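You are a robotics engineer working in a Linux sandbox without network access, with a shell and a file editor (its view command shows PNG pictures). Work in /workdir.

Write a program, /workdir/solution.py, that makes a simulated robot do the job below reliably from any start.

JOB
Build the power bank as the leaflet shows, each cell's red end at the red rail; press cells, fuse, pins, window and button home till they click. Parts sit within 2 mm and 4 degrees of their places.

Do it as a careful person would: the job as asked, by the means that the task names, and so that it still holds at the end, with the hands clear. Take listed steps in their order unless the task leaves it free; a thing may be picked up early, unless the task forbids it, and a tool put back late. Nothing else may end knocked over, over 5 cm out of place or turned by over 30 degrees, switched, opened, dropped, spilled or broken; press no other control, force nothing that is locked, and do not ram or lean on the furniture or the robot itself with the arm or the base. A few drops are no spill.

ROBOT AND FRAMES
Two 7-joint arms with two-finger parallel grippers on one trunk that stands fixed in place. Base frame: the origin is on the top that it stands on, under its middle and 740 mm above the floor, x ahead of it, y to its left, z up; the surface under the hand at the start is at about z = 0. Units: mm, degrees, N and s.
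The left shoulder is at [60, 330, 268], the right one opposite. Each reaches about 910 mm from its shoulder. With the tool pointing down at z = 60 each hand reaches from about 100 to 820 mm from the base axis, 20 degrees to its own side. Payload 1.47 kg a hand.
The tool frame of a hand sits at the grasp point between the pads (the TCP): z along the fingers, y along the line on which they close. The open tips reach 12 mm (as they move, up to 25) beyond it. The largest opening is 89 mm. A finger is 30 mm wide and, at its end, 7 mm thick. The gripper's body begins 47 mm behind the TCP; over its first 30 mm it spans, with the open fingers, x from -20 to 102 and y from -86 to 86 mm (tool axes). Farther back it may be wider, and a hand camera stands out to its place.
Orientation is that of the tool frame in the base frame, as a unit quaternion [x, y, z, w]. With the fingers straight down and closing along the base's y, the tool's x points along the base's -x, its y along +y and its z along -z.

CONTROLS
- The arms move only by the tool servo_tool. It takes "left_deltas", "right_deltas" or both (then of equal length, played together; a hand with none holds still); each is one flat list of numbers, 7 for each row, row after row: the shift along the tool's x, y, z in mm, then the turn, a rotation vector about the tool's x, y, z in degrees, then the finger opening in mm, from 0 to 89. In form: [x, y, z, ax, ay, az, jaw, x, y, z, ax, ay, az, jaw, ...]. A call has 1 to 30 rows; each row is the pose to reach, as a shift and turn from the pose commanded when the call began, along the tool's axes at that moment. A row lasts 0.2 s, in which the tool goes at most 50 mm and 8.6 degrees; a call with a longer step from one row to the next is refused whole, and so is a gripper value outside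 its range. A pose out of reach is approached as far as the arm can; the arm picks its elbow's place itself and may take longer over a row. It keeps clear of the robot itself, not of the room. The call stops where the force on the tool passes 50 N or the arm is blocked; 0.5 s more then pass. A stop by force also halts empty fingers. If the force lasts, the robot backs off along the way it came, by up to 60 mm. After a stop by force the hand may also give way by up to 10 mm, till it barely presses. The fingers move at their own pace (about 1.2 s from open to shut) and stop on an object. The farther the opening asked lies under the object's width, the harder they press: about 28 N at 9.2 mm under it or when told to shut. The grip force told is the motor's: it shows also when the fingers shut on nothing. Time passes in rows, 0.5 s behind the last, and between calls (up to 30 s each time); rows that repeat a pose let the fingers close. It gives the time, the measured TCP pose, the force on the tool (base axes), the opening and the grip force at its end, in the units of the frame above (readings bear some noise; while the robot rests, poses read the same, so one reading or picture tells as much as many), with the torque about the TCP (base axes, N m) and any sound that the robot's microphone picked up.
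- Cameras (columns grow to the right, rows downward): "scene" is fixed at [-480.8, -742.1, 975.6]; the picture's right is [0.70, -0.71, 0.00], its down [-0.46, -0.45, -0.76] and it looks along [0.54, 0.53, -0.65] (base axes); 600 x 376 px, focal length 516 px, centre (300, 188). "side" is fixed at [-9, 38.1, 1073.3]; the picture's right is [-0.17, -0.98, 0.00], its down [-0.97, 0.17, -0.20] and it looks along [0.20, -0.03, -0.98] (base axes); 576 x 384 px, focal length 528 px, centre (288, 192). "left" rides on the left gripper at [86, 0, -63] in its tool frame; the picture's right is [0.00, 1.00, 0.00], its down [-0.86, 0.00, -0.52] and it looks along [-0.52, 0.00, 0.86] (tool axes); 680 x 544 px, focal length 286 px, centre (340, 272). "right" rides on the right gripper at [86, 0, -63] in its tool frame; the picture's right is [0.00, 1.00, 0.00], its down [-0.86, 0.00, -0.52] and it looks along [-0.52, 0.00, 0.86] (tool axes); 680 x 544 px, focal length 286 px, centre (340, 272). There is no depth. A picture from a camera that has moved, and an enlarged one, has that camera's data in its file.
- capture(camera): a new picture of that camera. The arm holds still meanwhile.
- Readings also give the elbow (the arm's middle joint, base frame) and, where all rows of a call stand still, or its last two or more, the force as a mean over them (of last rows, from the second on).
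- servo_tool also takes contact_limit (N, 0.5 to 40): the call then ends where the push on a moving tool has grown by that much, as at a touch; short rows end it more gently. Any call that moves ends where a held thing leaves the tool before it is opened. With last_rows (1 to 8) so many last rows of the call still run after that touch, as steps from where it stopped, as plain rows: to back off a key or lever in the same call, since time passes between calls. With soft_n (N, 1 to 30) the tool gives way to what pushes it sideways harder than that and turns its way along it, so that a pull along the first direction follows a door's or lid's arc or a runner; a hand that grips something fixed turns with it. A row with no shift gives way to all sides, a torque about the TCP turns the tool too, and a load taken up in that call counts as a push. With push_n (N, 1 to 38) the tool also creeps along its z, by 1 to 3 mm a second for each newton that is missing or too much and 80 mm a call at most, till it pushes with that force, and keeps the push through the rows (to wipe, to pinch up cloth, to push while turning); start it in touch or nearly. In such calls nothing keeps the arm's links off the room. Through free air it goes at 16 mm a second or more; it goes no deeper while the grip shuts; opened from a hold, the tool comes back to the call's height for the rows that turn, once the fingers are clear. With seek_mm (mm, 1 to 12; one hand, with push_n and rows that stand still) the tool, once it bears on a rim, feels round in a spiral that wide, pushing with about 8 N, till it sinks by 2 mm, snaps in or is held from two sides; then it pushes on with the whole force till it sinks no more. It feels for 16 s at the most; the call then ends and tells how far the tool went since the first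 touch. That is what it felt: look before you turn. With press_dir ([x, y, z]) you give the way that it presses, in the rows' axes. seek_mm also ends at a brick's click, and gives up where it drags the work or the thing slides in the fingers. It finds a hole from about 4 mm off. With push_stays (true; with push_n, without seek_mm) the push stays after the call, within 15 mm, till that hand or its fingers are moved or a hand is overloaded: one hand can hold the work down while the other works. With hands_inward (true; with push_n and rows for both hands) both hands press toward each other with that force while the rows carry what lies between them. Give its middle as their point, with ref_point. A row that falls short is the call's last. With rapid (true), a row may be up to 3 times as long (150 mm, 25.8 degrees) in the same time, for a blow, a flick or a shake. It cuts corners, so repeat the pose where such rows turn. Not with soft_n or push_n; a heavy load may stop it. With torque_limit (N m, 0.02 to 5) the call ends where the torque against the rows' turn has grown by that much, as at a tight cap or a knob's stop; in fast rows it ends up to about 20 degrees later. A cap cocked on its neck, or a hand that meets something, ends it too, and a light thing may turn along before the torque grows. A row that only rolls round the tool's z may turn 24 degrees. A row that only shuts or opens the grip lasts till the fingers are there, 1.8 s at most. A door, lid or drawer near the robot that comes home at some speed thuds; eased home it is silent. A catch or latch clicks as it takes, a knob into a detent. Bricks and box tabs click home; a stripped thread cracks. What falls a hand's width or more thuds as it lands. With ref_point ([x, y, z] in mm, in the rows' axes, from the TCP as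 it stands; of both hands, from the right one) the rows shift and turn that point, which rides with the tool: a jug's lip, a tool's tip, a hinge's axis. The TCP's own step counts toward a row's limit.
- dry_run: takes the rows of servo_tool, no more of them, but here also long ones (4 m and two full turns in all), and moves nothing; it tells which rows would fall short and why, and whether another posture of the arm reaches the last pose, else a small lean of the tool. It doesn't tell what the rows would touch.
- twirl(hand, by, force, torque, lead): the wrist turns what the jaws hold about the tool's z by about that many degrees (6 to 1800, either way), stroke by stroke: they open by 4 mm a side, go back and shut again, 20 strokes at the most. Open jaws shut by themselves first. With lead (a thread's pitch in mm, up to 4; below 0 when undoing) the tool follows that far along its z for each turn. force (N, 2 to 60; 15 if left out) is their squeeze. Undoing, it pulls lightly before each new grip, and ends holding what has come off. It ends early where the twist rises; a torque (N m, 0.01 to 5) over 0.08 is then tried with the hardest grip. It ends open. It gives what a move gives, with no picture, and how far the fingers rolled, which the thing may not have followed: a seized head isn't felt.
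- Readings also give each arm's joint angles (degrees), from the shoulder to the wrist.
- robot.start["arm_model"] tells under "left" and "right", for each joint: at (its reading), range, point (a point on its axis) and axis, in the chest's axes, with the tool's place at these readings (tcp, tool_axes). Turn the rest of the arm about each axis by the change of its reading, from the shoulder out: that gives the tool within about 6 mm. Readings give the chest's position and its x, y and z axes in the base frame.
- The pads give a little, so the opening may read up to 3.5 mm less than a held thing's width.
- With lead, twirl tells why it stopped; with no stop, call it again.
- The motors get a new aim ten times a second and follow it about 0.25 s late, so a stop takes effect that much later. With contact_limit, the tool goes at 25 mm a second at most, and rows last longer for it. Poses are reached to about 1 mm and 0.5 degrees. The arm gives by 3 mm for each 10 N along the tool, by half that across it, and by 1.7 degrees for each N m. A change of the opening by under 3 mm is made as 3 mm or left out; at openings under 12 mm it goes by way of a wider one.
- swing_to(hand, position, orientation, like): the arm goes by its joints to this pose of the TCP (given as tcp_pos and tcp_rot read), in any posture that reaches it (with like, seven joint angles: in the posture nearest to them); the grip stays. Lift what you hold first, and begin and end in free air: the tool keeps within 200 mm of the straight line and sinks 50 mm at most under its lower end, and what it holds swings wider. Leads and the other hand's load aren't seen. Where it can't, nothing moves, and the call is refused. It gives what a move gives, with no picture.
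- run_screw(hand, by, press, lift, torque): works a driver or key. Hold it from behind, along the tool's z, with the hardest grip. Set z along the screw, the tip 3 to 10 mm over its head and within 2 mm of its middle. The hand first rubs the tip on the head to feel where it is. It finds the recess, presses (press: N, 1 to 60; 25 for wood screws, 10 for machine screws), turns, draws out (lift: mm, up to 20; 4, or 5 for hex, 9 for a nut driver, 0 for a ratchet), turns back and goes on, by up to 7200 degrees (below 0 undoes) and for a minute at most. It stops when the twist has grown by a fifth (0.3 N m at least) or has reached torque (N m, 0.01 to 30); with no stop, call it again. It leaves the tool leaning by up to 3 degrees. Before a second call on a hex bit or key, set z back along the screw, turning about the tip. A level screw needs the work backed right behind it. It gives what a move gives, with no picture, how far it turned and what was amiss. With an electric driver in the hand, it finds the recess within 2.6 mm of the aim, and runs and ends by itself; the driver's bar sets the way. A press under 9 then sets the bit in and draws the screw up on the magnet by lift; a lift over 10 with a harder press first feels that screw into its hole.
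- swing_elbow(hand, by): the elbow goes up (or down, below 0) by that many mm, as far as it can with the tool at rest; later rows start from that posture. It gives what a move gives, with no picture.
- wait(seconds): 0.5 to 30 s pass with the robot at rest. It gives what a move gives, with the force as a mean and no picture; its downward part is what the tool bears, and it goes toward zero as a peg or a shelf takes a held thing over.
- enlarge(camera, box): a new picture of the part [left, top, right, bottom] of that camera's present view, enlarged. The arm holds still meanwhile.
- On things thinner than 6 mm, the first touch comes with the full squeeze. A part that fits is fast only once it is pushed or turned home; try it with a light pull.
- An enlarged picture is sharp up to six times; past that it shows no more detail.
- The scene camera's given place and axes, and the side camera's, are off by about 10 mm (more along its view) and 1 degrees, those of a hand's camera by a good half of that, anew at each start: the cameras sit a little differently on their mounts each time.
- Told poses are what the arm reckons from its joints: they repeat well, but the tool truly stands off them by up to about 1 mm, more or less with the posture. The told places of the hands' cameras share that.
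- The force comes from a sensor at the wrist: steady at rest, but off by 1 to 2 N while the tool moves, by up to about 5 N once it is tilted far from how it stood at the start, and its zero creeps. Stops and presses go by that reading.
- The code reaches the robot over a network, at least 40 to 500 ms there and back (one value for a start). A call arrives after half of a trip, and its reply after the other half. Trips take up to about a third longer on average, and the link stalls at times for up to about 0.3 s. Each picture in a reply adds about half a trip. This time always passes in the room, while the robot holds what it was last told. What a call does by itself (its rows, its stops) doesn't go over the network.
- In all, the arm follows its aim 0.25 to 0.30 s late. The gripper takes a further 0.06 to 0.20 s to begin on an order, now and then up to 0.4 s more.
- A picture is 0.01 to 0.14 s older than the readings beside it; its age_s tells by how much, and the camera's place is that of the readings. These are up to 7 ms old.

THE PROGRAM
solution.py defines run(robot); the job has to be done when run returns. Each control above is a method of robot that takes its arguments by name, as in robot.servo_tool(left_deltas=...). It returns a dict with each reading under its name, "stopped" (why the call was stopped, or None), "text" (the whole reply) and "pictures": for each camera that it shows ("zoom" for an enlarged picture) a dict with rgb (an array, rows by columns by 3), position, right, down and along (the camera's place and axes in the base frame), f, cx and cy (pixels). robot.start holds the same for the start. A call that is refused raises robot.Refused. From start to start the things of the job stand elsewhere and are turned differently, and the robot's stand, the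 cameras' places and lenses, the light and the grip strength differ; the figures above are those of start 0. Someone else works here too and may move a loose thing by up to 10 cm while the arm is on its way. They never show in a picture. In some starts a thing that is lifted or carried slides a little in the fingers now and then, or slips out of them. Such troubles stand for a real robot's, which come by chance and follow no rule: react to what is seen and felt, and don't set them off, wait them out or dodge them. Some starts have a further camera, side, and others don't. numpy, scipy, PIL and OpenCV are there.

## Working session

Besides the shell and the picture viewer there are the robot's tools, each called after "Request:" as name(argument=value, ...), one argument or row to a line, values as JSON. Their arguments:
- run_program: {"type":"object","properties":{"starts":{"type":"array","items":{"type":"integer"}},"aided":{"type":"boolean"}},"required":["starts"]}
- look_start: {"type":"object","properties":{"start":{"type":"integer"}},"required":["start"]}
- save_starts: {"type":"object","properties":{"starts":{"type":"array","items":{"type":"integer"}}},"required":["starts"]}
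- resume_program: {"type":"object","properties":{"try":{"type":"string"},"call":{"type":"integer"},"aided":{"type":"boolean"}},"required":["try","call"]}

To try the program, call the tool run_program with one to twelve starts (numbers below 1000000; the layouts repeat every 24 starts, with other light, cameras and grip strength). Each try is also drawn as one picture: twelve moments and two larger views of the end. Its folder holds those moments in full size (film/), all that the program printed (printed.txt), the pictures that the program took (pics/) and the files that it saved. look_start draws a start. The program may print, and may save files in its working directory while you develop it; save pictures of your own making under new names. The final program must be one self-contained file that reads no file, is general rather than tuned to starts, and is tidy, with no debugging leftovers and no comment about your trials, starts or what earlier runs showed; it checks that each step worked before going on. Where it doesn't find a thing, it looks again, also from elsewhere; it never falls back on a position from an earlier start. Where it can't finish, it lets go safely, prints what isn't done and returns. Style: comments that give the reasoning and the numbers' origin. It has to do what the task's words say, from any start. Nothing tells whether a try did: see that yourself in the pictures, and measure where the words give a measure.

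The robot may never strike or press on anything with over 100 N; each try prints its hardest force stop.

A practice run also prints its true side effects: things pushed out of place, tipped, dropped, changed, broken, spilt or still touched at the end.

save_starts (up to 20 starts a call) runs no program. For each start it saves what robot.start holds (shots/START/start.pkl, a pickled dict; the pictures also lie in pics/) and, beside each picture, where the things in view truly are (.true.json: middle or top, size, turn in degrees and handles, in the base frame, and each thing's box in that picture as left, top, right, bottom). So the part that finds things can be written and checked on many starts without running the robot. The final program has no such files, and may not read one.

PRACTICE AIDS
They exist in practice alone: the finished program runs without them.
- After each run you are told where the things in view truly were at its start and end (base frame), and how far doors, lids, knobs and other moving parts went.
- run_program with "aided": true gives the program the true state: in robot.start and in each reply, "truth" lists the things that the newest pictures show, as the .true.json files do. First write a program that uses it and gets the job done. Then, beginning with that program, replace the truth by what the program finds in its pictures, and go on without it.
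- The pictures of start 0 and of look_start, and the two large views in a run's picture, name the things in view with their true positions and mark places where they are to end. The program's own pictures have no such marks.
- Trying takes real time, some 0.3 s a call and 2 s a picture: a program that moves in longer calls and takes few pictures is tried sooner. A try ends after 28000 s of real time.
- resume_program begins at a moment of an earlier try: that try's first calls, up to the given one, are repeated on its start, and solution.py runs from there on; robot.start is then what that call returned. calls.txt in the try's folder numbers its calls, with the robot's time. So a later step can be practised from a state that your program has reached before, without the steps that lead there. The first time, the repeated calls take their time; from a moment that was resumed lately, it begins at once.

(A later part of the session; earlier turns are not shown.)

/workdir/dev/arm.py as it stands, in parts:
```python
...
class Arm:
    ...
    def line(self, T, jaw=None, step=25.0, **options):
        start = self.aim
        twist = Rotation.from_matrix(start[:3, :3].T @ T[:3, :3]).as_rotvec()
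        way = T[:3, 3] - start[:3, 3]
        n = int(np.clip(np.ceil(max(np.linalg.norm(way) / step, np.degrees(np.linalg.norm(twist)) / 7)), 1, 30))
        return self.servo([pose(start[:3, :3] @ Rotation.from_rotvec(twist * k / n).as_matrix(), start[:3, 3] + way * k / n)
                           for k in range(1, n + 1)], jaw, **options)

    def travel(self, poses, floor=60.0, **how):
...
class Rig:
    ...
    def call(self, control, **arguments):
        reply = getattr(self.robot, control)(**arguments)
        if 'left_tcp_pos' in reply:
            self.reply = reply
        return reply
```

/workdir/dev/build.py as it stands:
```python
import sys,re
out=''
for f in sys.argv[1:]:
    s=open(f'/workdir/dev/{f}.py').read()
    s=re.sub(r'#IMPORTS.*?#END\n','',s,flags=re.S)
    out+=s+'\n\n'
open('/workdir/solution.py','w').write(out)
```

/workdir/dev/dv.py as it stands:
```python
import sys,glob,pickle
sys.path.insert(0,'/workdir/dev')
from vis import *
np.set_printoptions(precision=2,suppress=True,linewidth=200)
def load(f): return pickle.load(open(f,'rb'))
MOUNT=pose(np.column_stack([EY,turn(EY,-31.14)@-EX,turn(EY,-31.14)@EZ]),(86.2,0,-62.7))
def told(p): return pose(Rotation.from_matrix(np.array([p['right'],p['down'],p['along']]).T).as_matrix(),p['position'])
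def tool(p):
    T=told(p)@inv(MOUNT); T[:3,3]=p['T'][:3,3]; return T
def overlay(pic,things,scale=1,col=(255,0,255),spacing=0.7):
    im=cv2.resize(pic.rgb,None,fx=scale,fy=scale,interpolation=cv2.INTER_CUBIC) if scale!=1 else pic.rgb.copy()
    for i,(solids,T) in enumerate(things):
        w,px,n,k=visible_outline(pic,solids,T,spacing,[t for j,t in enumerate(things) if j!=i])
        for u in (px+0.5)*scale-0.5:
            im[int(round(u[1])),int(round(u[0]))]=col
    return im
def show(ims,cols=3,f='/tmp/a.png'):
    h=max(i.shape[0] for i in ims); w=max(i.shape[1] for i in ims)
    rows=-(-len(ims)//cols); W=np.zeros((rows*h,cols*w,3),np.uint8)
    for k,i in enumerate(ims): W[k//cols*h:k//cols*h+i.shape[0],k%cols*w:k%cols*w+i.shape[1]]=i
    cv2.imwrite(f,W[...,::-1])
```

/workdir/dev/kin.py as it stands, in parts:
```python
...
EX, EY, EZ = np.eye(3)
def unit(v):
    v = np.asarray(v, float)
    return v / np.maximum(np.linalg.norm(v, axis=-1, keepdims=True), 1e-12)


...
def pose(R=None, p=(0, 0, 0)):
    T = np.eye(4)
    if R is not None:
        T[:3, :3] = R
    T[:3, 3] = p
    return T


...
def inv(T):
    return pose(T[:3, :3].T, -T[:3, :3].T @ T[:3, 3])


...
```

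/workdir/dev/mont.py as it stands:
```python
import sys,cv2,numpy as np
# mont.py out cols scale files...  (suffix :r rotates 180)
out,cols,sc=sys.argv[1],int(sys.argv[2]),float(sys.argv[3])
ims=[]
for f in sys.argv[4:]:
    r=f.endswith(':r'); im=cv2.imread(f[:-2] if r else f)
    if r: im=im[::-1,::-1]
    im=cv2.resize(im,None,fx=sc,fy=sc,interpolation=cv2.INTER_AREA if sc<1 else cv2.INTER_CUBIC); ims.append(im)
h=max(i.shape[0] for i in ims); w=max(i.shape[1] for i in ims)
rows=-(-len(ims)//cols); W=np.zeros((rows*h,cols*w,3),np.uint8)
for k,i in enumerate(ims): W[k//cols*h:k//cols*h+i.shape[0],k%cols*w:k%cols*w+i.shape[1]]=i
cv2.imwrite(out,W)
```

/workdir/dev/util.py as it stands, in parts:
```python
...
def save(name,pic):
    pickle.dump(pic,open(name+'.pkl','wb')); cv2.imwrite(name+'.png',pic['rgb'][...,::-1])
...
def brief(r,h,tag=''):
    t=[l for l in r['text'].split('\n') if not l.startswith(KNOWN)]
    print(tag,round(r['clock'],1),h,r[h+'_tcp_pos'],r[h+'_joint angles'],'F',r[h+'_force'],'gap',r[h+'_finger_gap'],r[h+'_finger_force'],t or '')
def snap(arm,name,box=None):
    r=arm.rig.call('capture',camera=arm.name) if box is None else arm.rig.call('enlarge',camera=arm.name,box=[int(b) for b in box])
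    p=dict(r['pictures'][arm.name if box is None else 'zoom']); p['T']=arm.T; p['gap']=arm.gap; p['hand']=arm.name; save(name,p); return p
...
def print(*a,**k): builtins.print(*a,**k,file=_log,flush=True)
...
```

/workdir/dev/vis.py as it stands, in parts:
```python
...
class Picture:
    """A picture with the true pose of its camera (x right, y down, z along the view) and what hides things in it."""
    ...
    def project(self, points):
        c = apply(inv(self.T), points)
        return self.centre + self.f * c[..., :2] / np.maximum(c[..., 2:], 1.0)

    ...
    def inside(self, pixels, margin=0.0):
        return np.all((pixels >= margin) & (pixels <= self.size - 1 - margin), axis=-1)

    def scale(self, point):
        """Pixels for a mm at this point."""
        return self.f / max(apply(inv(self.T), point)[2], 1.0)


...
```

View /workdir/start0/pics/000_scene.png

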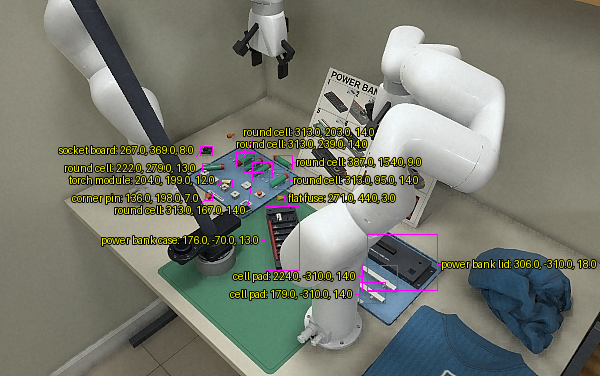

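```bash
cd /workdir; ls runs/008_start2 | head -150 | tr '\n' ' '; ls runs/003_start0 runs/004_start0 | tr '\n' ' '; cat truth.py; ls shots/0 shots/0/pics; python3 dev/mont.py /tmp/a.png 3 0.8 runs/008_start2/cw{0,1,2,3,4,5}.png
```

```text
board1.pkl board1.png but0.pkl but0.png but1.pkl but1.png ca0.pkl ca0.png ca1.pkl ca1.png ca2.pkl ca2.png ca3.pkl ca3.png ca4.pkl ca4.png ca5.pkl ca5.png calls.txt cb0.pkl cb0.png cb1.pkl cb1.png cb2.pkl cb2.png cb3.pkl cb3.png cb4.pkl cb4.png cb5.pkl cb5.png cw0.pkl cw0.png cw1.pkl cw1.png cw2.pkl cw2.png cw3.pkl cw3.png cw4.pkl cw4.png cw5.pkl cw5.png film film.png fuse0.pkl fuse0.png fuse1.pkl fuse1.png fuse2.pkl fuse2.png la0.pkl la0.png la1.pkl la1.png la2.pkl la2.png la3.pkl la3.png left_bg.pkl left_bg.png log.txt lw0.pkl lw0.png lw1.pkl lw1.png lw2.pkl lw2.png lw3.pkl lw3.png pics printed.txt pw0.pkl pw0.png pw1.pkl pw1.png pw2.pkl pw2.png pw3.pkl pw3.png right_bg.pkl right_bg.png solution.py ta0.pkl ta0.png ta1.pkl ta1.png ta2.pkl ta2.png ta3.pkl ta3.png ta4.pkl ta4.png tb0.pkl tb0.png tb1.pkl tb1.png tb2.pkl tb2.png tb3.pkl tb3.png tb4.pkl tb4.png torch1.pkl torch1.png torch3.pkl torch3.png tw0.pkl tw0.png tw1.pkl tw1.png tw2.pkl tw2.png tw3.pkl tw3.png tw4.pkl tw4.png win0.pkl win0.png win1.pkl win1.png win2.pkl win2.png win3.pkl win3.png runs/003_start0: calls.txt case.pkl case.png case_z.pkl case_z.png film film.png leaf.pkl leaf.png leaf_a.pkl leaf_a.png leaf_b.pkl leaf_b.png pics printed.txt solution.py tray.pkl tray.png tray_z.pkl tray_z.png  runs/004_start0: calls.txt film film.png leaf.pkl leaf.png leaf0.pkl leaf0.png leaf1.pkl leaf1.png leaf2.pkl leaf2.png leaf3.pkl leaf3.png pics printed.txt room0.pkl room0.png room1.pkl room1.png room2.pkl room2.png scene.pkl scene.png solution.py import json,glob,sys
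for s in range(24):
    seen={}
    for f in glob.glob(f'shots/{s}/pics/*.true.json'):
        for t in json.load(open(f))['things']:
            seen[(t['name'],tuple(t['centre']))]=t
    print('== start',s, [f.split('_')[-1][:-4] for f in glob.glob(f'shots/{s}/pics/*.png')])
    for k in sorted(seen):
        t=seen[k]; print('  ',t['name'],t['centre'],t['size'],'yaw',t['yaw'],'tilt',t['tilt'],t['foot_top_z'],{a:b for a,b in t.items() if a not in('name','centre','size','yaw','tilt','foot_top_z','box')} or '')
shots/0:
pics
start.pkl

shots/0/pics:
000_left.json
000_left.png
000_left.true.json
000_right.json
000_right.png
000_right.true.json
000_scene.json
000_scene.png
000_scene.true.json
000_side.json
000_side.png
000_side.true.json
```

View /tmp/a.png

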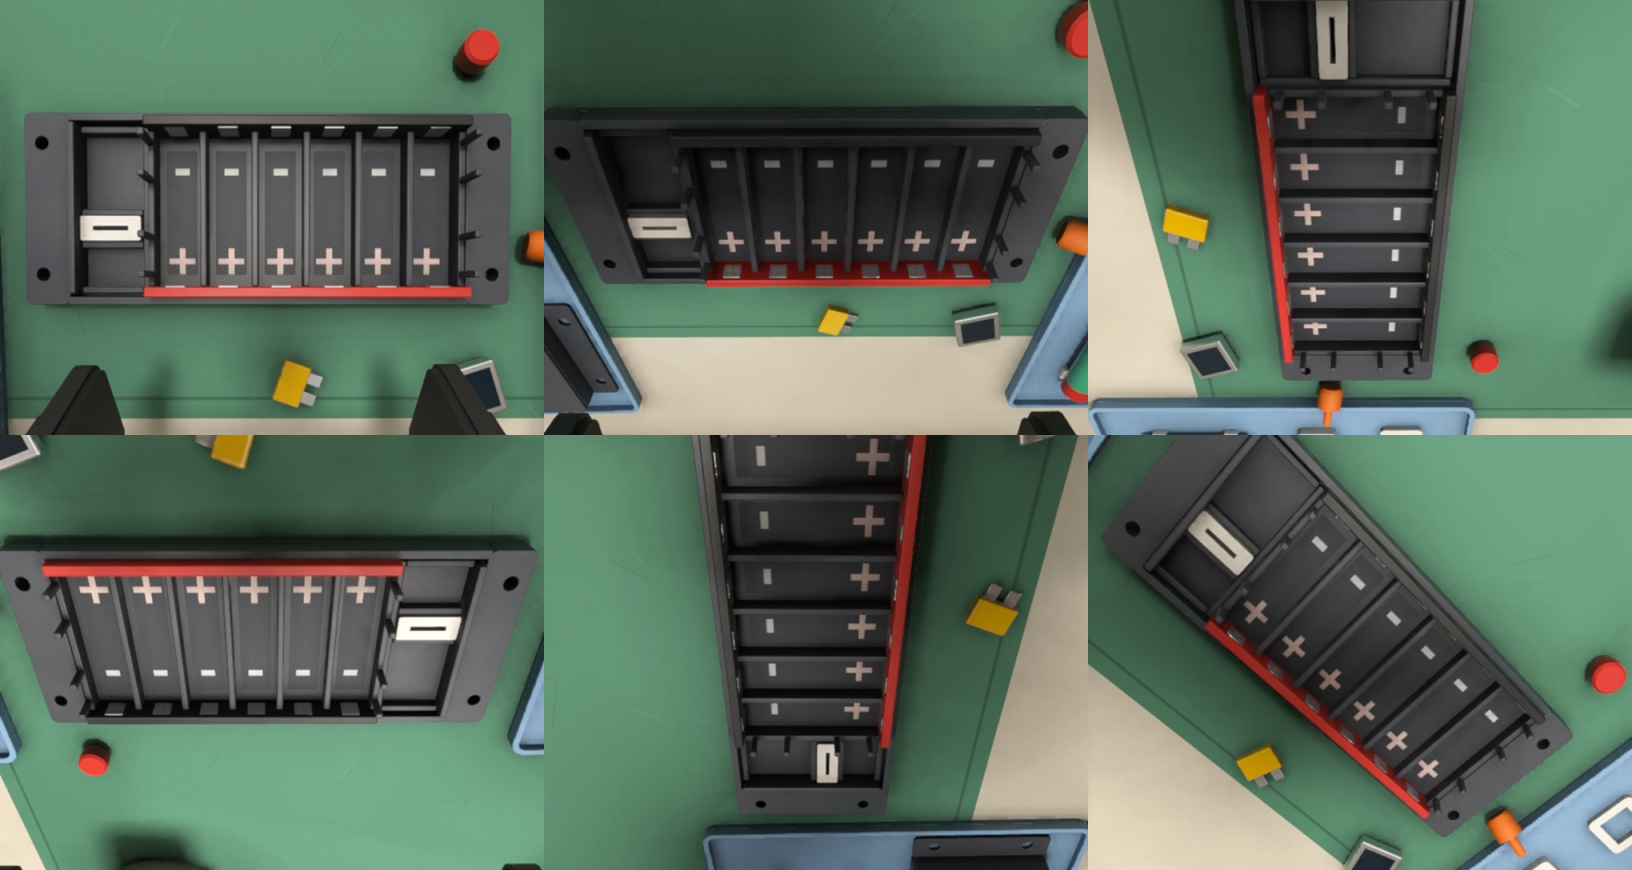

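```bash
cd /workdir; python3 dev/mont.py /tmp/a.png 3 0.9 runs/008_start2/{tw0,tw1,ta0,lw0,lw1,la0}.png;  python3 dev/mont.py /tmp/b.png 2 1 runs/004_start0/leaf{0,1,2,3}.png
```

```text
(no output)
```

View /tmp/a.png

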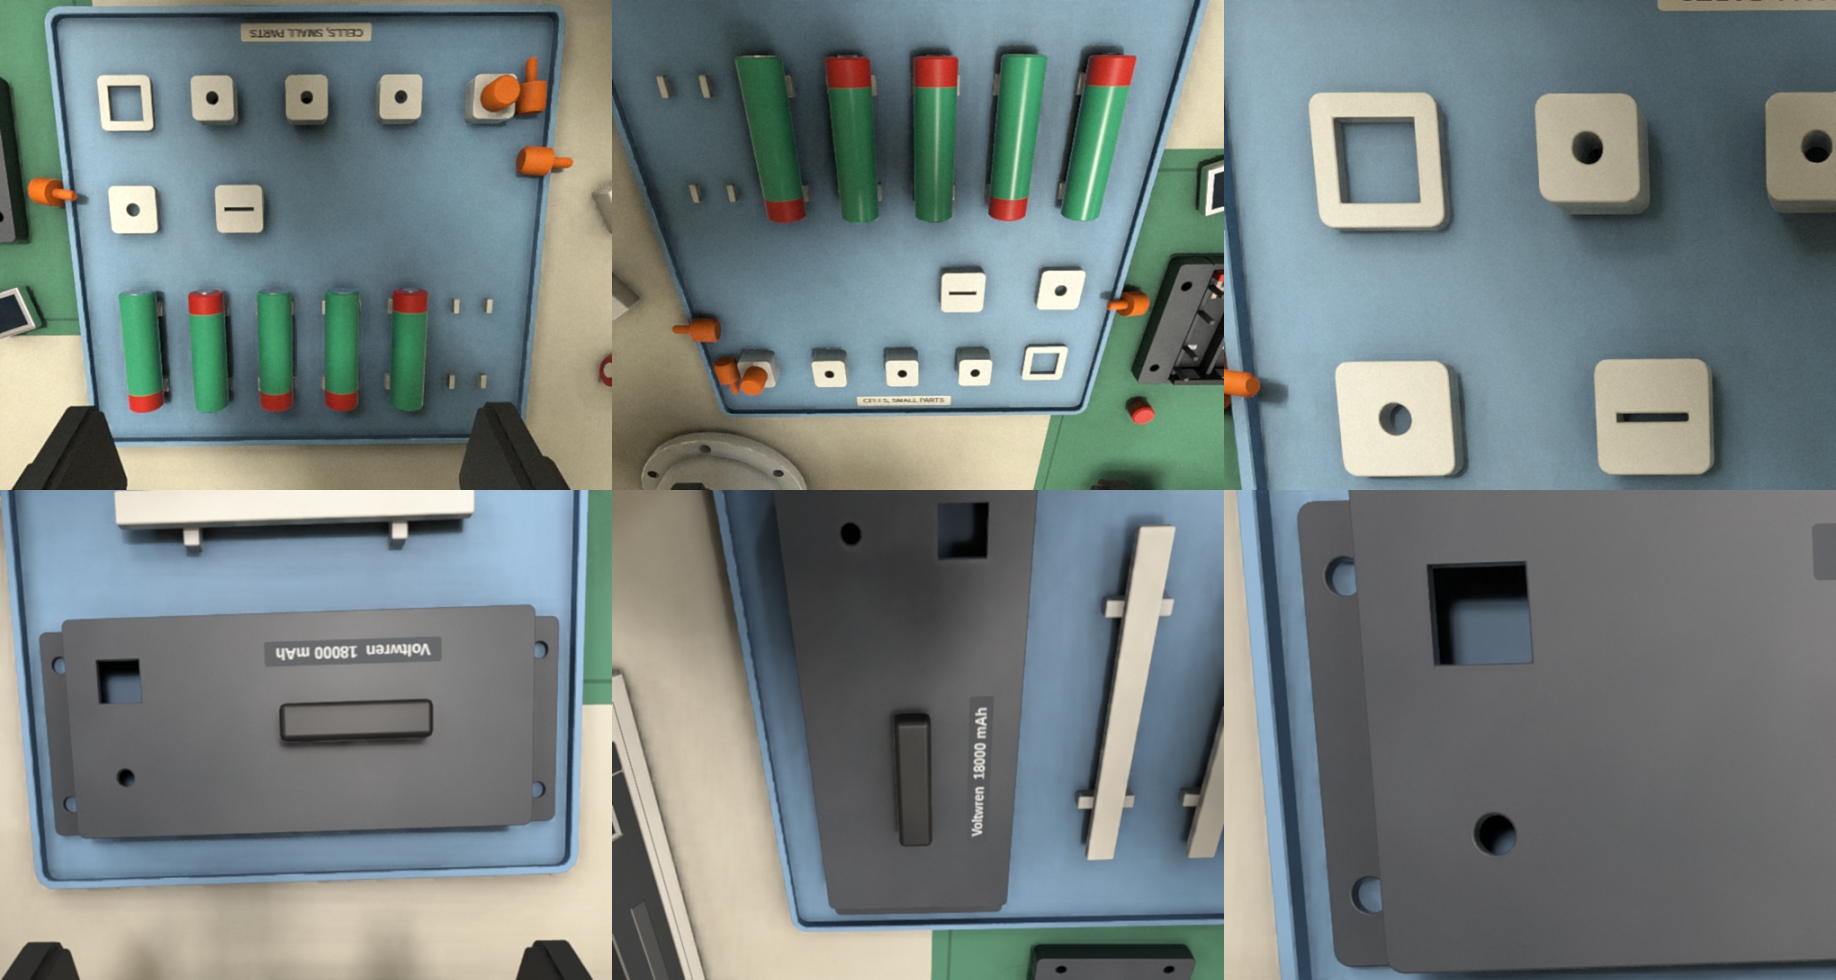

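View /tmp/b.png

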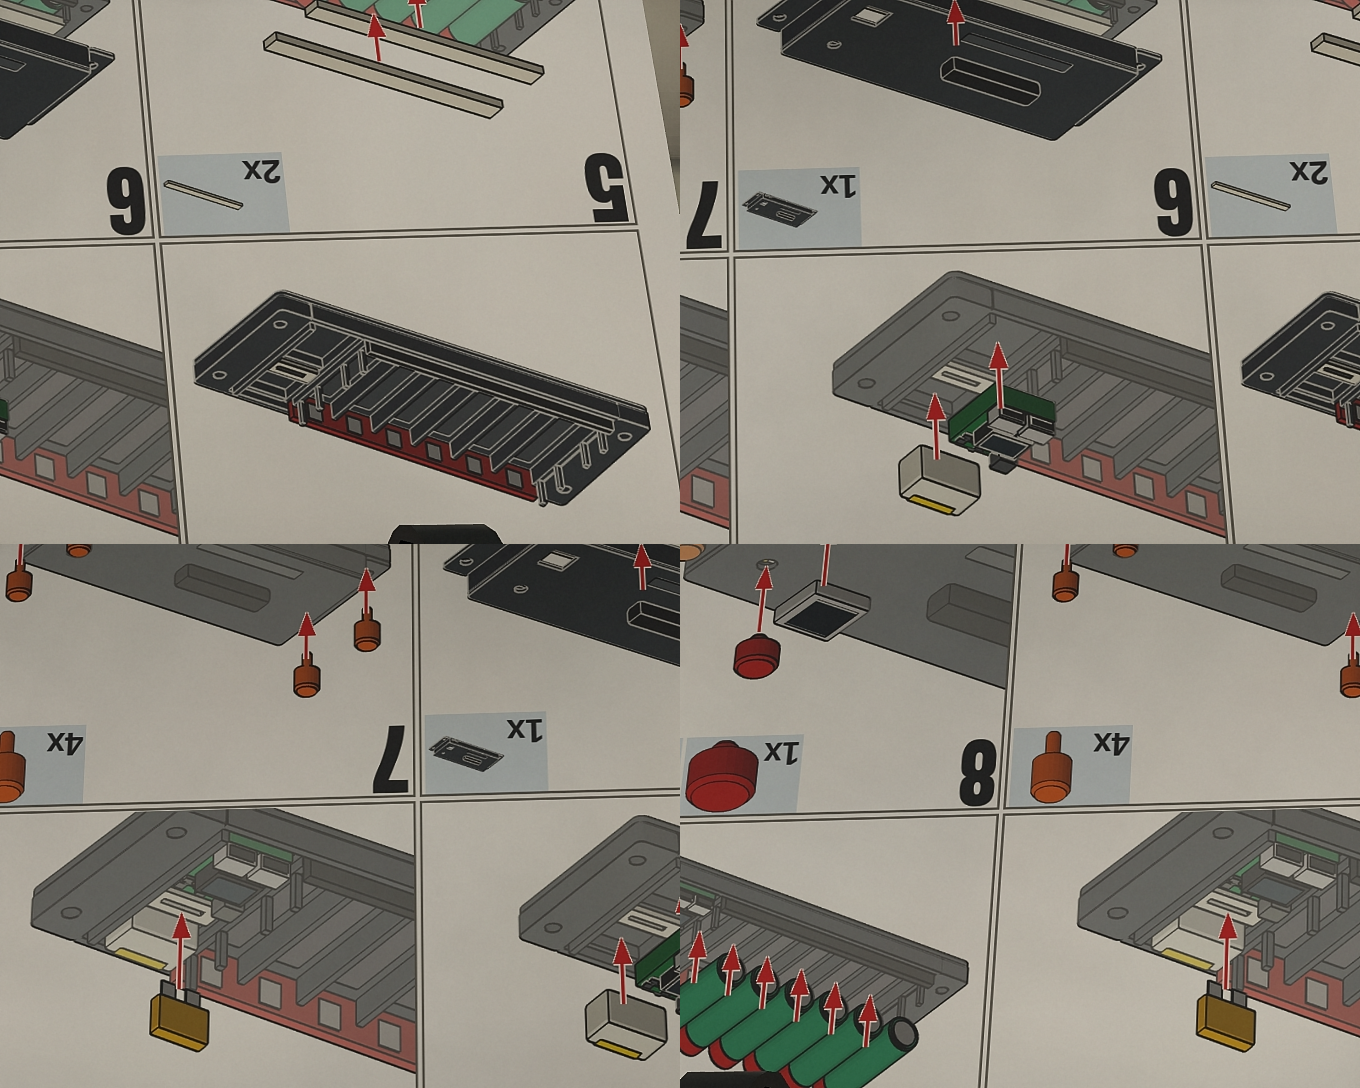

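```bash
cd /workdir; cat > dev/x1.py <<'EOF'
def frame(x,z,p):
    x,z=unit(x),unit(z); return pose(np.column_stack([x,np.cross(z,x),z]),p)
def run(robot):
    rig=Rig(robot); L,R=rig.left,rig.right
    P=np.array([300,0,200.]); s=np.sqrt(.5)
    zg=np.array([0,-s,-s]); a=np.array([0,s,-s])
    G=frame(a,zg,P-20*zg+15*a)       # P at giver's -x edge, 20 beyond TCP
    L.line(L.aim,jaw=6); R.line(R.aim,jaw=24)
    L.travel([G]); brief(rig.reply,'left','giver')
    for k,xr in enumerate([zg,EX]):
        def Rr(d): return frame(xr,a,P-(25+d)*a)
        R.travel([Rr(70),Rr(0)],near=True); brief(rig.reply,'right','recv')
        for d in (30,15,8,4,2,0,-2):
            r=R.line(Rr(d),contact_limit=6); brief(r,'right',f'd={d} err={(inv(Rr(d))@R.T)[:3,3]} L={(inv(G)@L.T)[:3,3]}')
            if d in (30,2): snap(R,f'h{k}_{d}')
            if r['stopped']: break
        r=rig.call('capture',camera='scene'); save(f'scene{k}',r['pictures']['scene'])
        R.line(Rr(70))
EOF
python3 dev/build.py kin arm util x1
```

```text
(no output)
```

Request:
run_program(
  starts=[2],
)

```text
start 2: the program ran to its end; ended at 42 s after 28 calls; force stops 0; side effects: none; picture: runs/009_start2/film.png
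truly, at the start (base frame, mm): power bank case middle [213.0, -70.0, 13.0], turned -90.0 degrees; socket board middle [193.0, 397.0, 8.0], turned -101.0 degrees; torch module middle [238.0, 350.0, 8.0], turned 31.0 degrees; cell pad middle [236.0, -306.0, 14.0], turned -89.0 degrees; cell pad middle [191.0, -307.0, 14.0], turned -89.0 degrees; power bank lid middle [318.0, -304.0, 18.0], turned -89.0 degrees; flat fuse middle [292.0, -56.0, 3.0], turned -19.0 degrees; round cell middle [335.0, 386.0, 9.0], turned 168.0 degrees; round cell middle [313.0, 239.0, 14.0], turned 90.0 degrees; round cell middle [313.0, 203.0, 14.0], turned -90.0 degrees; round cell middle [313.0, 167.0, 14.0], turned -90.0 degrees; round cell middle [313.0, 131.0, 14.0], turned 90.0 degrees; round cell middle [313.0, 95.0, 14.0], turned -90.0 degrees; corner pin middle [216.0, 305.0, 11.0], turned -89.0 degrees; corner pin middle [187.0, 275.0, 18.0], turned -125.0 degrees; corner pin middle [180.0, 295.0, 11.0], turned 131.0 degrees
truly, at the end (base frame, mm): power bank case middle [213.0, -70.0, 13.0], turned -90.0 degrees; socket board middle [193.0, 397.0, 8.0], turned -101.0 degrees; torch module middle [238.0, 350.0, 8.0], turned 31.0 degrees; cell pad middle [236.0, -306.0, 14.0], turned -89.0 degrees; cell pad middle [191.0, -307.0, 14.0], turned -89.0 degrees; power bank lid middle [318.0, -304.0, 18.0], turned -89.0 degrees; flat fuse middle [292.0, -56.0, 3.0], turned -19.0 degrees; round cell middle [335.0, 386.0, 9.0], turned 168.0 degrees; round cell middle [313.0, 239.0, 14.0], turned 90.0 degrees; round cell middle [313.0, 203.0, 14.0], turned -90.0 degrees; round cell middle [313.0, 167.0, 14.0], turned -90.0 degrees; round cell middle [313.0, 131.0, 14.0], turned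 90.0 degrees; round cell middle [313.0, 95.0, 14.0], turned -90.0 degrees; corner pin middle [216.0, 305.0, 11.0], turned -89.0 degrees; corner pin middle [187.0, 275.0, 18.0], turned -125.0 degrees; corner pin middle [180.0, 295.0, 11.0], turned 131.0 degrees
```

```bash
cd /workdir; cut -c1-330 runs/009_start2/log.txt; python3 dev/mont.py /tmp/a.png 3 0.8 runs/009_start2/{h0_30,h0_2,scene0,h1_30,h1_2,scene1}.png
```

```text
giver 8.7 left [299.1, 24.9, 203.4] [2.1, -2.5, 16.2, 142.9, -111.9, -47.0, -124.1] F [0.0, -0.1, 0.3] gap 5.2 0.0 
recv 14.4 right [300.0, -67.5, 267.7] [48.9, -44.4, -17.4, 159.2, 37.1, 43.0, 100.5] F [-0.2, -0.4, 0.1] gap 23.5 0.1 
d=30 err=[ 0.85 -0.1  -0.3 ] L=[ 0.27 -0.6   0.06] 16.9 right [300.1, -39.7, 238.5] [55.1, -37.6, -17.4, 159.9, 44.4, 34.5, 95.9] F [-0.5, -0.2, 0.0] gap 23.5 0.1 
d=15 err=[0.07 0.2  0.19] L=[ 0.27 -0.6   0.06] 18.8 right [299.8, -28.2, 228.1] [58.1, -34.6, -17.7, 159.6, 48.0, 31.3, 93.6] F [-0.2, -0.3, 0.2] gap 23.5 0.0 
d=8 err=[0.28 0.1  0.05] L=[ 0.27 -0.6   0.06] 20.0 right [299.9, -23.5, 223.1] [59.5, -33.2, -18.0, 159.4, 49.7, 30.0, 92.4] F [-0.4, -0.4, -0.2] gap 23.5 0.1 
d=4 err=[ 0.42  0.3  -0.27] L=[ 0.27 -0.6   0.06] 21.0 right [299.7, -21.0, 220.4] [60.2, -32.5, -18.2, 159.3, 50.6, 29.3, 91.7] F [-0.2, -0.1, 0.2] gap 23.5 0.1 
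d=2 err=[-0.07  0.    0.2 ] L=[ 0.27 -0.6   0.06] 22.1 right [300.0, -18.9, 219.0] [60.7, -32.0, -18.3, 159.1, 51.3, 28.8, 91.2] F [-0.1, -0.4, 0.2] gap 23.5 0.0 
d=0 err=[-0.21  0.2  -0.53] L=[ 0.27 -0.6   0.06] 23.6 right [299.8, -17.9, 218.2] [61.0, -31.7, -18.3, 159.1, 51.7, 28.6, 91.0] F [-0.2, -0.2, 0.1] gap 23.5 0.0 
d=-2 err=[ 0.78  0.1  -0.12] L=[ 0.27 -0.6   0.06] 24.6 right [299.9, -16.9, 215.8] [61.5, -31.2, -18.5, 159.0, 52.4, 28.2, 90.4] F [-0.1, -0.3, 0.1] gap 23.5 0.1 
recv 29.4 right [299.6, -67.0, 266.8] [48.7, -44.5, -16.9, 159.5, 37.3, 42.6, 10.4] F [-0.1, -0.6, 0.3] gap 23.5 0.2 
d=30 err=[-0.1   0.49  0.34] L=[ 0.27 -0.6   0.06] 31.9 right [299.9, -39.0, 238.3] [55.2, -37.6, -17.0, 160.1, 44.6, 33.9, 6.2] F [-0.2, -0.2, -0.1] gap 23.5 0.1 
d=15 err=[-0.2   0.57 -0.02] L=[ 0.27 -0.6   0.06] 33.9 right [299.8, -28.7, 227.9] [58.1, -34.8, -17.5, 159.8, 47.9, 30.9, 3.8] F [-0.1, -0.1, 0.0] gap 23.5 0.0 
d=8 err=[-0.2   0.07 -0.16] L=[ 0.27 -0.6   0.06] 35.2 right [299.8, -23.5, 223.4] [59.5, -33.4, -17.8, 159.6, 49.7, 29.5, 2.6] F [-0.1, -0.5, 0.1] gap 23.5 0.0 
d=4 err=[-0.3  -0.07  0.08] L=[ 0.27 -0.6   0.06] 36.2 right [299.7, -20.4, 220.5] [60.3, -32.6, -18.0, 159.4, 50.7, 28.8, 2.0] F [-0.2, -0.1, 0.1] gap 23.5 0.0 
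d=2 err=[-0.1   0.    0.13] L=[ 0.27 -0.6   0.06] 37.3 right [299.9, -19.0, 219.0] [60.8, -32.1, -18.1, 159.3, 51.3, 28.3, 1.5] F [-0.1, -0.5, 0.0] gap 23.5 0.0 
d=0 err=[-0.2  -0.07  0.18] L=[ 0.27 -0.6   0.06] 38.8 right [299.8, -17.5, 217.6] [61.3, -31.7, -18.3, 159.2, 51.8, 28.0, 1.1] F [-0.3, -0.5, 0.2] gap 23.5 0.0 
d=-2 err=[ 0.4  -0.28 -0.9 ] L=[ 0.91 -0.2   0.13] 39.9 right [300.4, -16.7, 217.1] [61.5, -31.5, -18.4, 159.2, 52.2, 27.8, 0.8] F [-0.6, -2.7, 1.8] gap 23.5 0.1 
```

View /tmp/a.png

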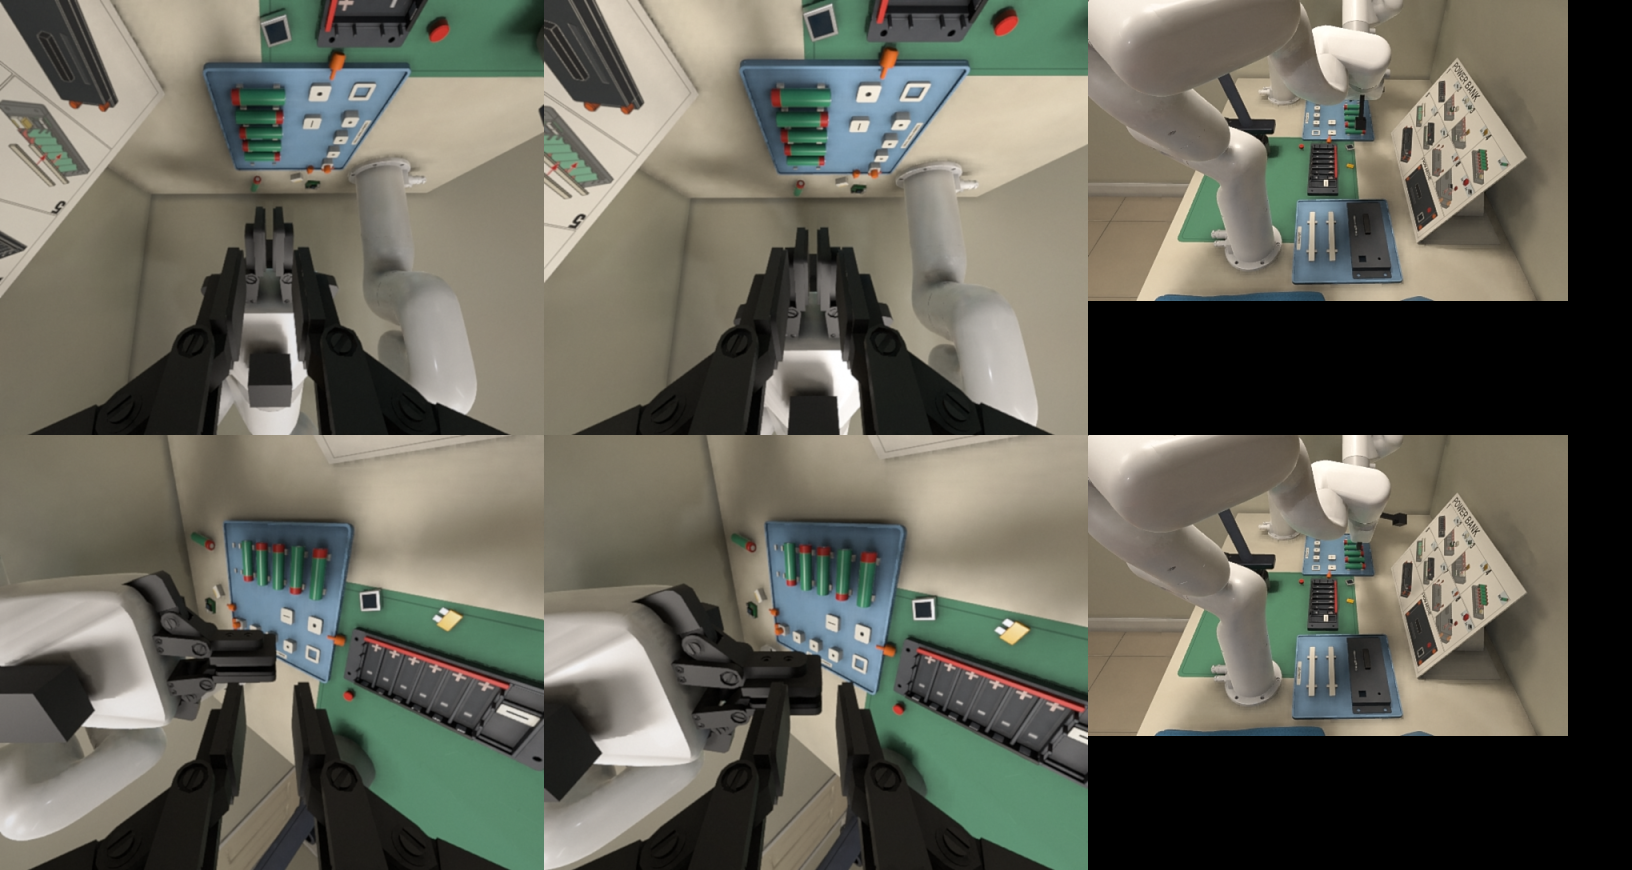

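```bash
cd /workdir; python3 dev/mont.py /tmp/a.png 3 0.9 runs/008_start2/ca{0,1,2,3,4,5}.png;  python3 dev/mont.py /tmp/b.png 4 0.6 runs/008_start2/{board1,torch1,torch3,fuse0,fuse1,fuse2,win0,win1,win2,win3,but0,but1}.png; cat dev/ba2.py
```

```text
from ba import *
data=pickle.load(open('/tmp/ba.pkl','rb'))
def shape(g):
    return np.array([(g[0]+g[1]*k,g[2],g[4]) for k in range(6)]+[(g[0]+g[1]*k,g[3],g[4]) for k in range(6)]+[(a*g[5],b*g[6],14) for a in(-1,1) for b in(-1,1)])
def D(v): return pose(Rotation.from_rotvec(np.radians(v[3:6])).as_matrix(),v[:3])
res={}
for src in('tcp','cam'):
  print(src)
  for s,hand,Ct,P,pics,Ts,obs in data:
    if src=='cam': Ts=[told(p)@inv(MOUNT) for p in P]
    n=len(P)
    def f(x,full=False):
        X=shape(x[:7]); M=MOUNT@D(x[7:13]); C=Ct@D(np.r_[x[13:16],0,0,x[16]]); r=[]
        for j in range(n):
            e=x[18+6*j:24+6*j]; pics[j].T=Ts[j]@D(e)@M; pics[j].f=P[j]['f']*(1+x[17]/100)
            ids=list(obs[j]); r.append(((pics[j].project(apply(C,X[ids]))-np.array([obs[j][i][0] for i in ids]))/np.where(np.array(ids)>=12,0.7,0.25)[:,None]).ravel())
        r=np.concatenate(r)
        if full: return r
        return np.concatenate([r,(x[18:].reshape(-1,6)/[.4,.4,.4,.06,.06,.06]).ravel()])
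    x=np.r_[-73.2,22.4,24.5,-16.5,3,96.5,28,np.zeros(11+6*n)]
    o=least_squares(f,x,loss='soft_l1',x_scale='jac'); x=o.x
    print(s,hand,'geo',x[:7],'mount',x[7:13],'case',x[13:17],'f%',x[17].round(2),'err',x[18:].reshape(-1,6).std(0),'med',np.median(np.abs(f(x,True))).round(2),round(o.cost))
    res[src,s,hand]=x
pickle.dump(res,open('/tmp/ba2.pkl','wb'))
```

View /tmp/a.png

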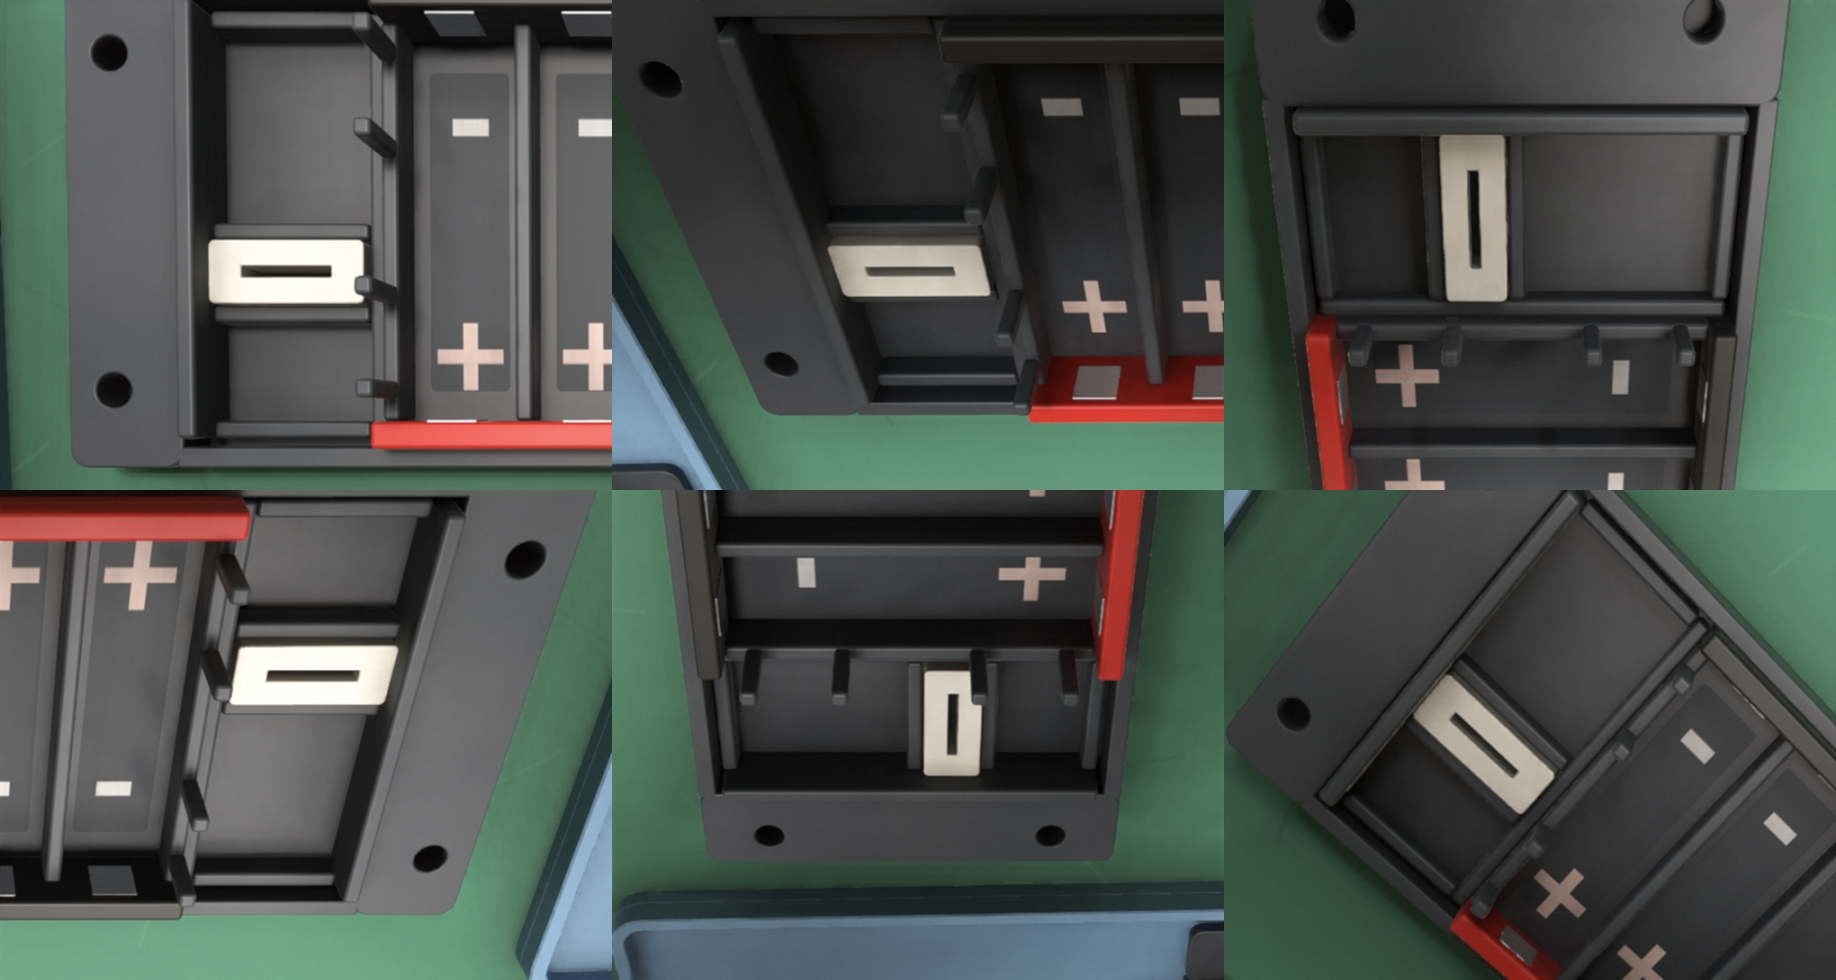

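View /tmp/b.png

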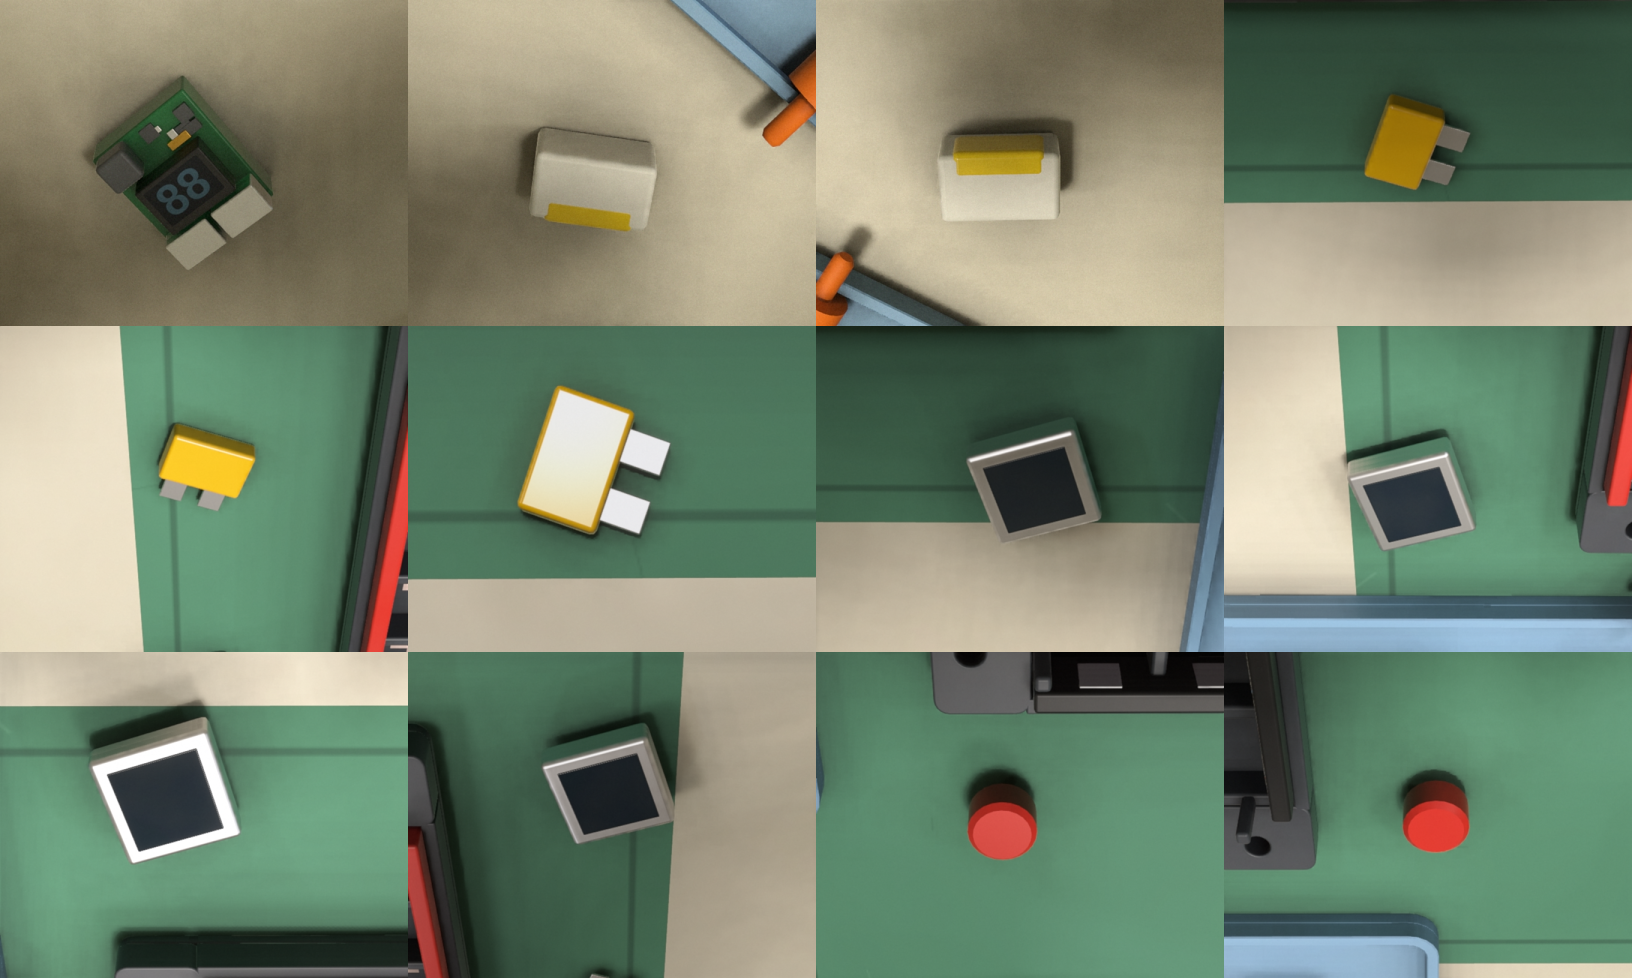

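```bash
cd /workdir; cat > dev/col.py <<'EOF'
from dv import *
import json,colorsys
rows={}
for s in range(24):
    st=load(f'/workdir/shots/{s}/start.pkl')
    for h in ('left','right'):
        p=st['pictures'][h]; pic=Picture(p,told(p)); tr=json.load(open(f'/workdir/shots/{s}/pics/000_{h}.true.json'))['things']
        hsv=cv2.cvtColor(p['rgb'].astype(np.float32)/255,cv2.COLOR_RGB2HSV)
        def patch(P,r,cond=None):
            u=pic.project(P); k=max(2,int(r*pic.scale(P)))
            if not pic.inside(u,k): return None
            u=u.astype(int); a=p['rgb'][u[1]-k:u[1]+k,u[0]-k:u[0]+k].reshape(-1,3); b=hsv[u[1]-k:u[1]+k,u[0]-k:u[0]+k].reshape(-1,3)
            if cond is not None:
                m=cond(b[:,0],b[:,1],b[:,2]); a=a[m]
            return np.median(a,0) if len(a)>5 else None
        def add(n,c):
            if c is not None: rows.setdefault(n,[]).append((s,h,c))
        for t in tr:
            if t['name']=='corner pin': add('pin',patch(t['centre'],14,lambda H,S,V:(H<38)&(S>.6)))
            if t['name']=='flat fuse': add('fuse',patch(t['centre'],12,lambda H,S,V:(H>30)&(H<70)&(S>.6)))
            if t['name']=='round cell':
                add('cell',patch(t['centre'],5,lambda H,S,V:(H>100)&(H<180))); add('cap',patch(t['centre'],34,lambda H,S,V:((H<12)|(H>330))&(S>.55)))
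            if t['name']=='cell pad': add('pad',patch(t['centre'],8,lambda H,S,V:(S<.25)&(V>.5)))
            if t['name']=='power bank lid': add('lid',patch(t['centre'],20))
            if t['name']=='power bank case': add('case',patch(t['centre'],30,lambda H,S,V:(S<.3)&(V<.5))); add('mat',patch(t['centre'],90,lambda H,S,V:(H>100)&(H<180)&(S>.2)))
        add('tray',patch((260,180 if h=='left' else -310,4),60,lambda H,S,V:(H>180)&(H<250)&(S>.15)))
        add('table',patch((380,0 if h=='left' else -120,0),25,lambda H,S,V:(H<80)&(S<.45)))
for n,r in rows.items():
    c=np.array([x[2] for x in r],np.float32); hsv=cv2.cvtColor(c[None]/255,cv2.COLOR_RGB2HSV)[0]; hsv[:,0]=(hsv[:,0]+30)%360-30
    L=np.log(c[:,[0,2]]/c[:,1:2])
    print(n,len(r),'rgb',np.median(c,0),'H',np.percentile(hsv[:,0],[0,50,100]),'S',np.percentile(hsv[:,1],[0,50,100]),'V',np.percentile(hsv[:,2],[0,50,100]),'sd',L.std(0))
EOF
python3 dev/col.py; python3 -c "
import pickle; s=pickle.load(open('shots/0/start.pkl','rb')); print(s['arm_model']['left']['range'],s['arm_model']['right']['range'])"; python3 dev/mont.py /tmp/a.png 4 0.7 shots/{1,4,5,7,9,12,15,18,20,21,22,23}/pics/000_left.png
```

```text
fuse 13 rgb [222. 174.  25.] H [39.71 45.   50.83] S [0.62 0.88 0.94] V [0.4  0.87 1.  ] sd [0.04 0.63]
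cell 182 rgb [ 61.5 137.  101. ] H [134.33 151.76 166.5 ] S [0.25 0.56 0.63] V [0.24 0.54 0.76] sd [0.11 0.05]
cap 141 rgb [165.  48.  41.] H [0.5  3.4  8.53] S [0.64 0.75 0.81] V [0.29 0.65 0.8 ] sd [0.06 0.06]
pin 33 rgb [178.  87.  37.] H [20.26 22.25 24.45] S [0.7  0.79 0.84] V [0.51 0.7  0.85] sd [0.04 0.14]
tray 14 rgb [118.5 144.  160. ] H [198.95 206.4  213.33] S [0.23 0.28 0.35] V [0.49 0.63 0.84] sd [0.02 0.03]
table 48 rgb [206.  195.  171.5] H [32.   40.62 60.  ] S [0.08 0.16 0.23] V [0.69 0.81 0.96] sd [0.02 0.02]
lid 22 rgb [66.5 66.  66. ] H [-20.    18.57 240.  ] S [0.   0.04 0.12] V [0.2  0.26 0.4 ] sd [0.03 0.03]
case 2 rgb [71. 72. 72.] H [ 90. 155. 220.] S [0.03 0.03 0.04] V [0.27 0.29 0.31] sd [0.   0.03]
pad 10 rgb [217.  207.5 190.5] H [ 26.67  38.25 205.71] S [0.05 0.12 0.24] V [0.68 0.85 0.98] sd [0.07 0.06]
[[-175.0, 175.0], [-116.0, 118.0], [-175.0, 175.0], [-3.0, 181.0], [-175.0, 175.0], [-95.0, 178.0], [-175.0, 175.0]] [[-175.0, 175.0], [-116.0, 118.0], [-175.0, 175.0], [-3.0, 181.0], [-175.0, 175.0], [-95.0, 178.0], [-175.0, 175.0]]
```

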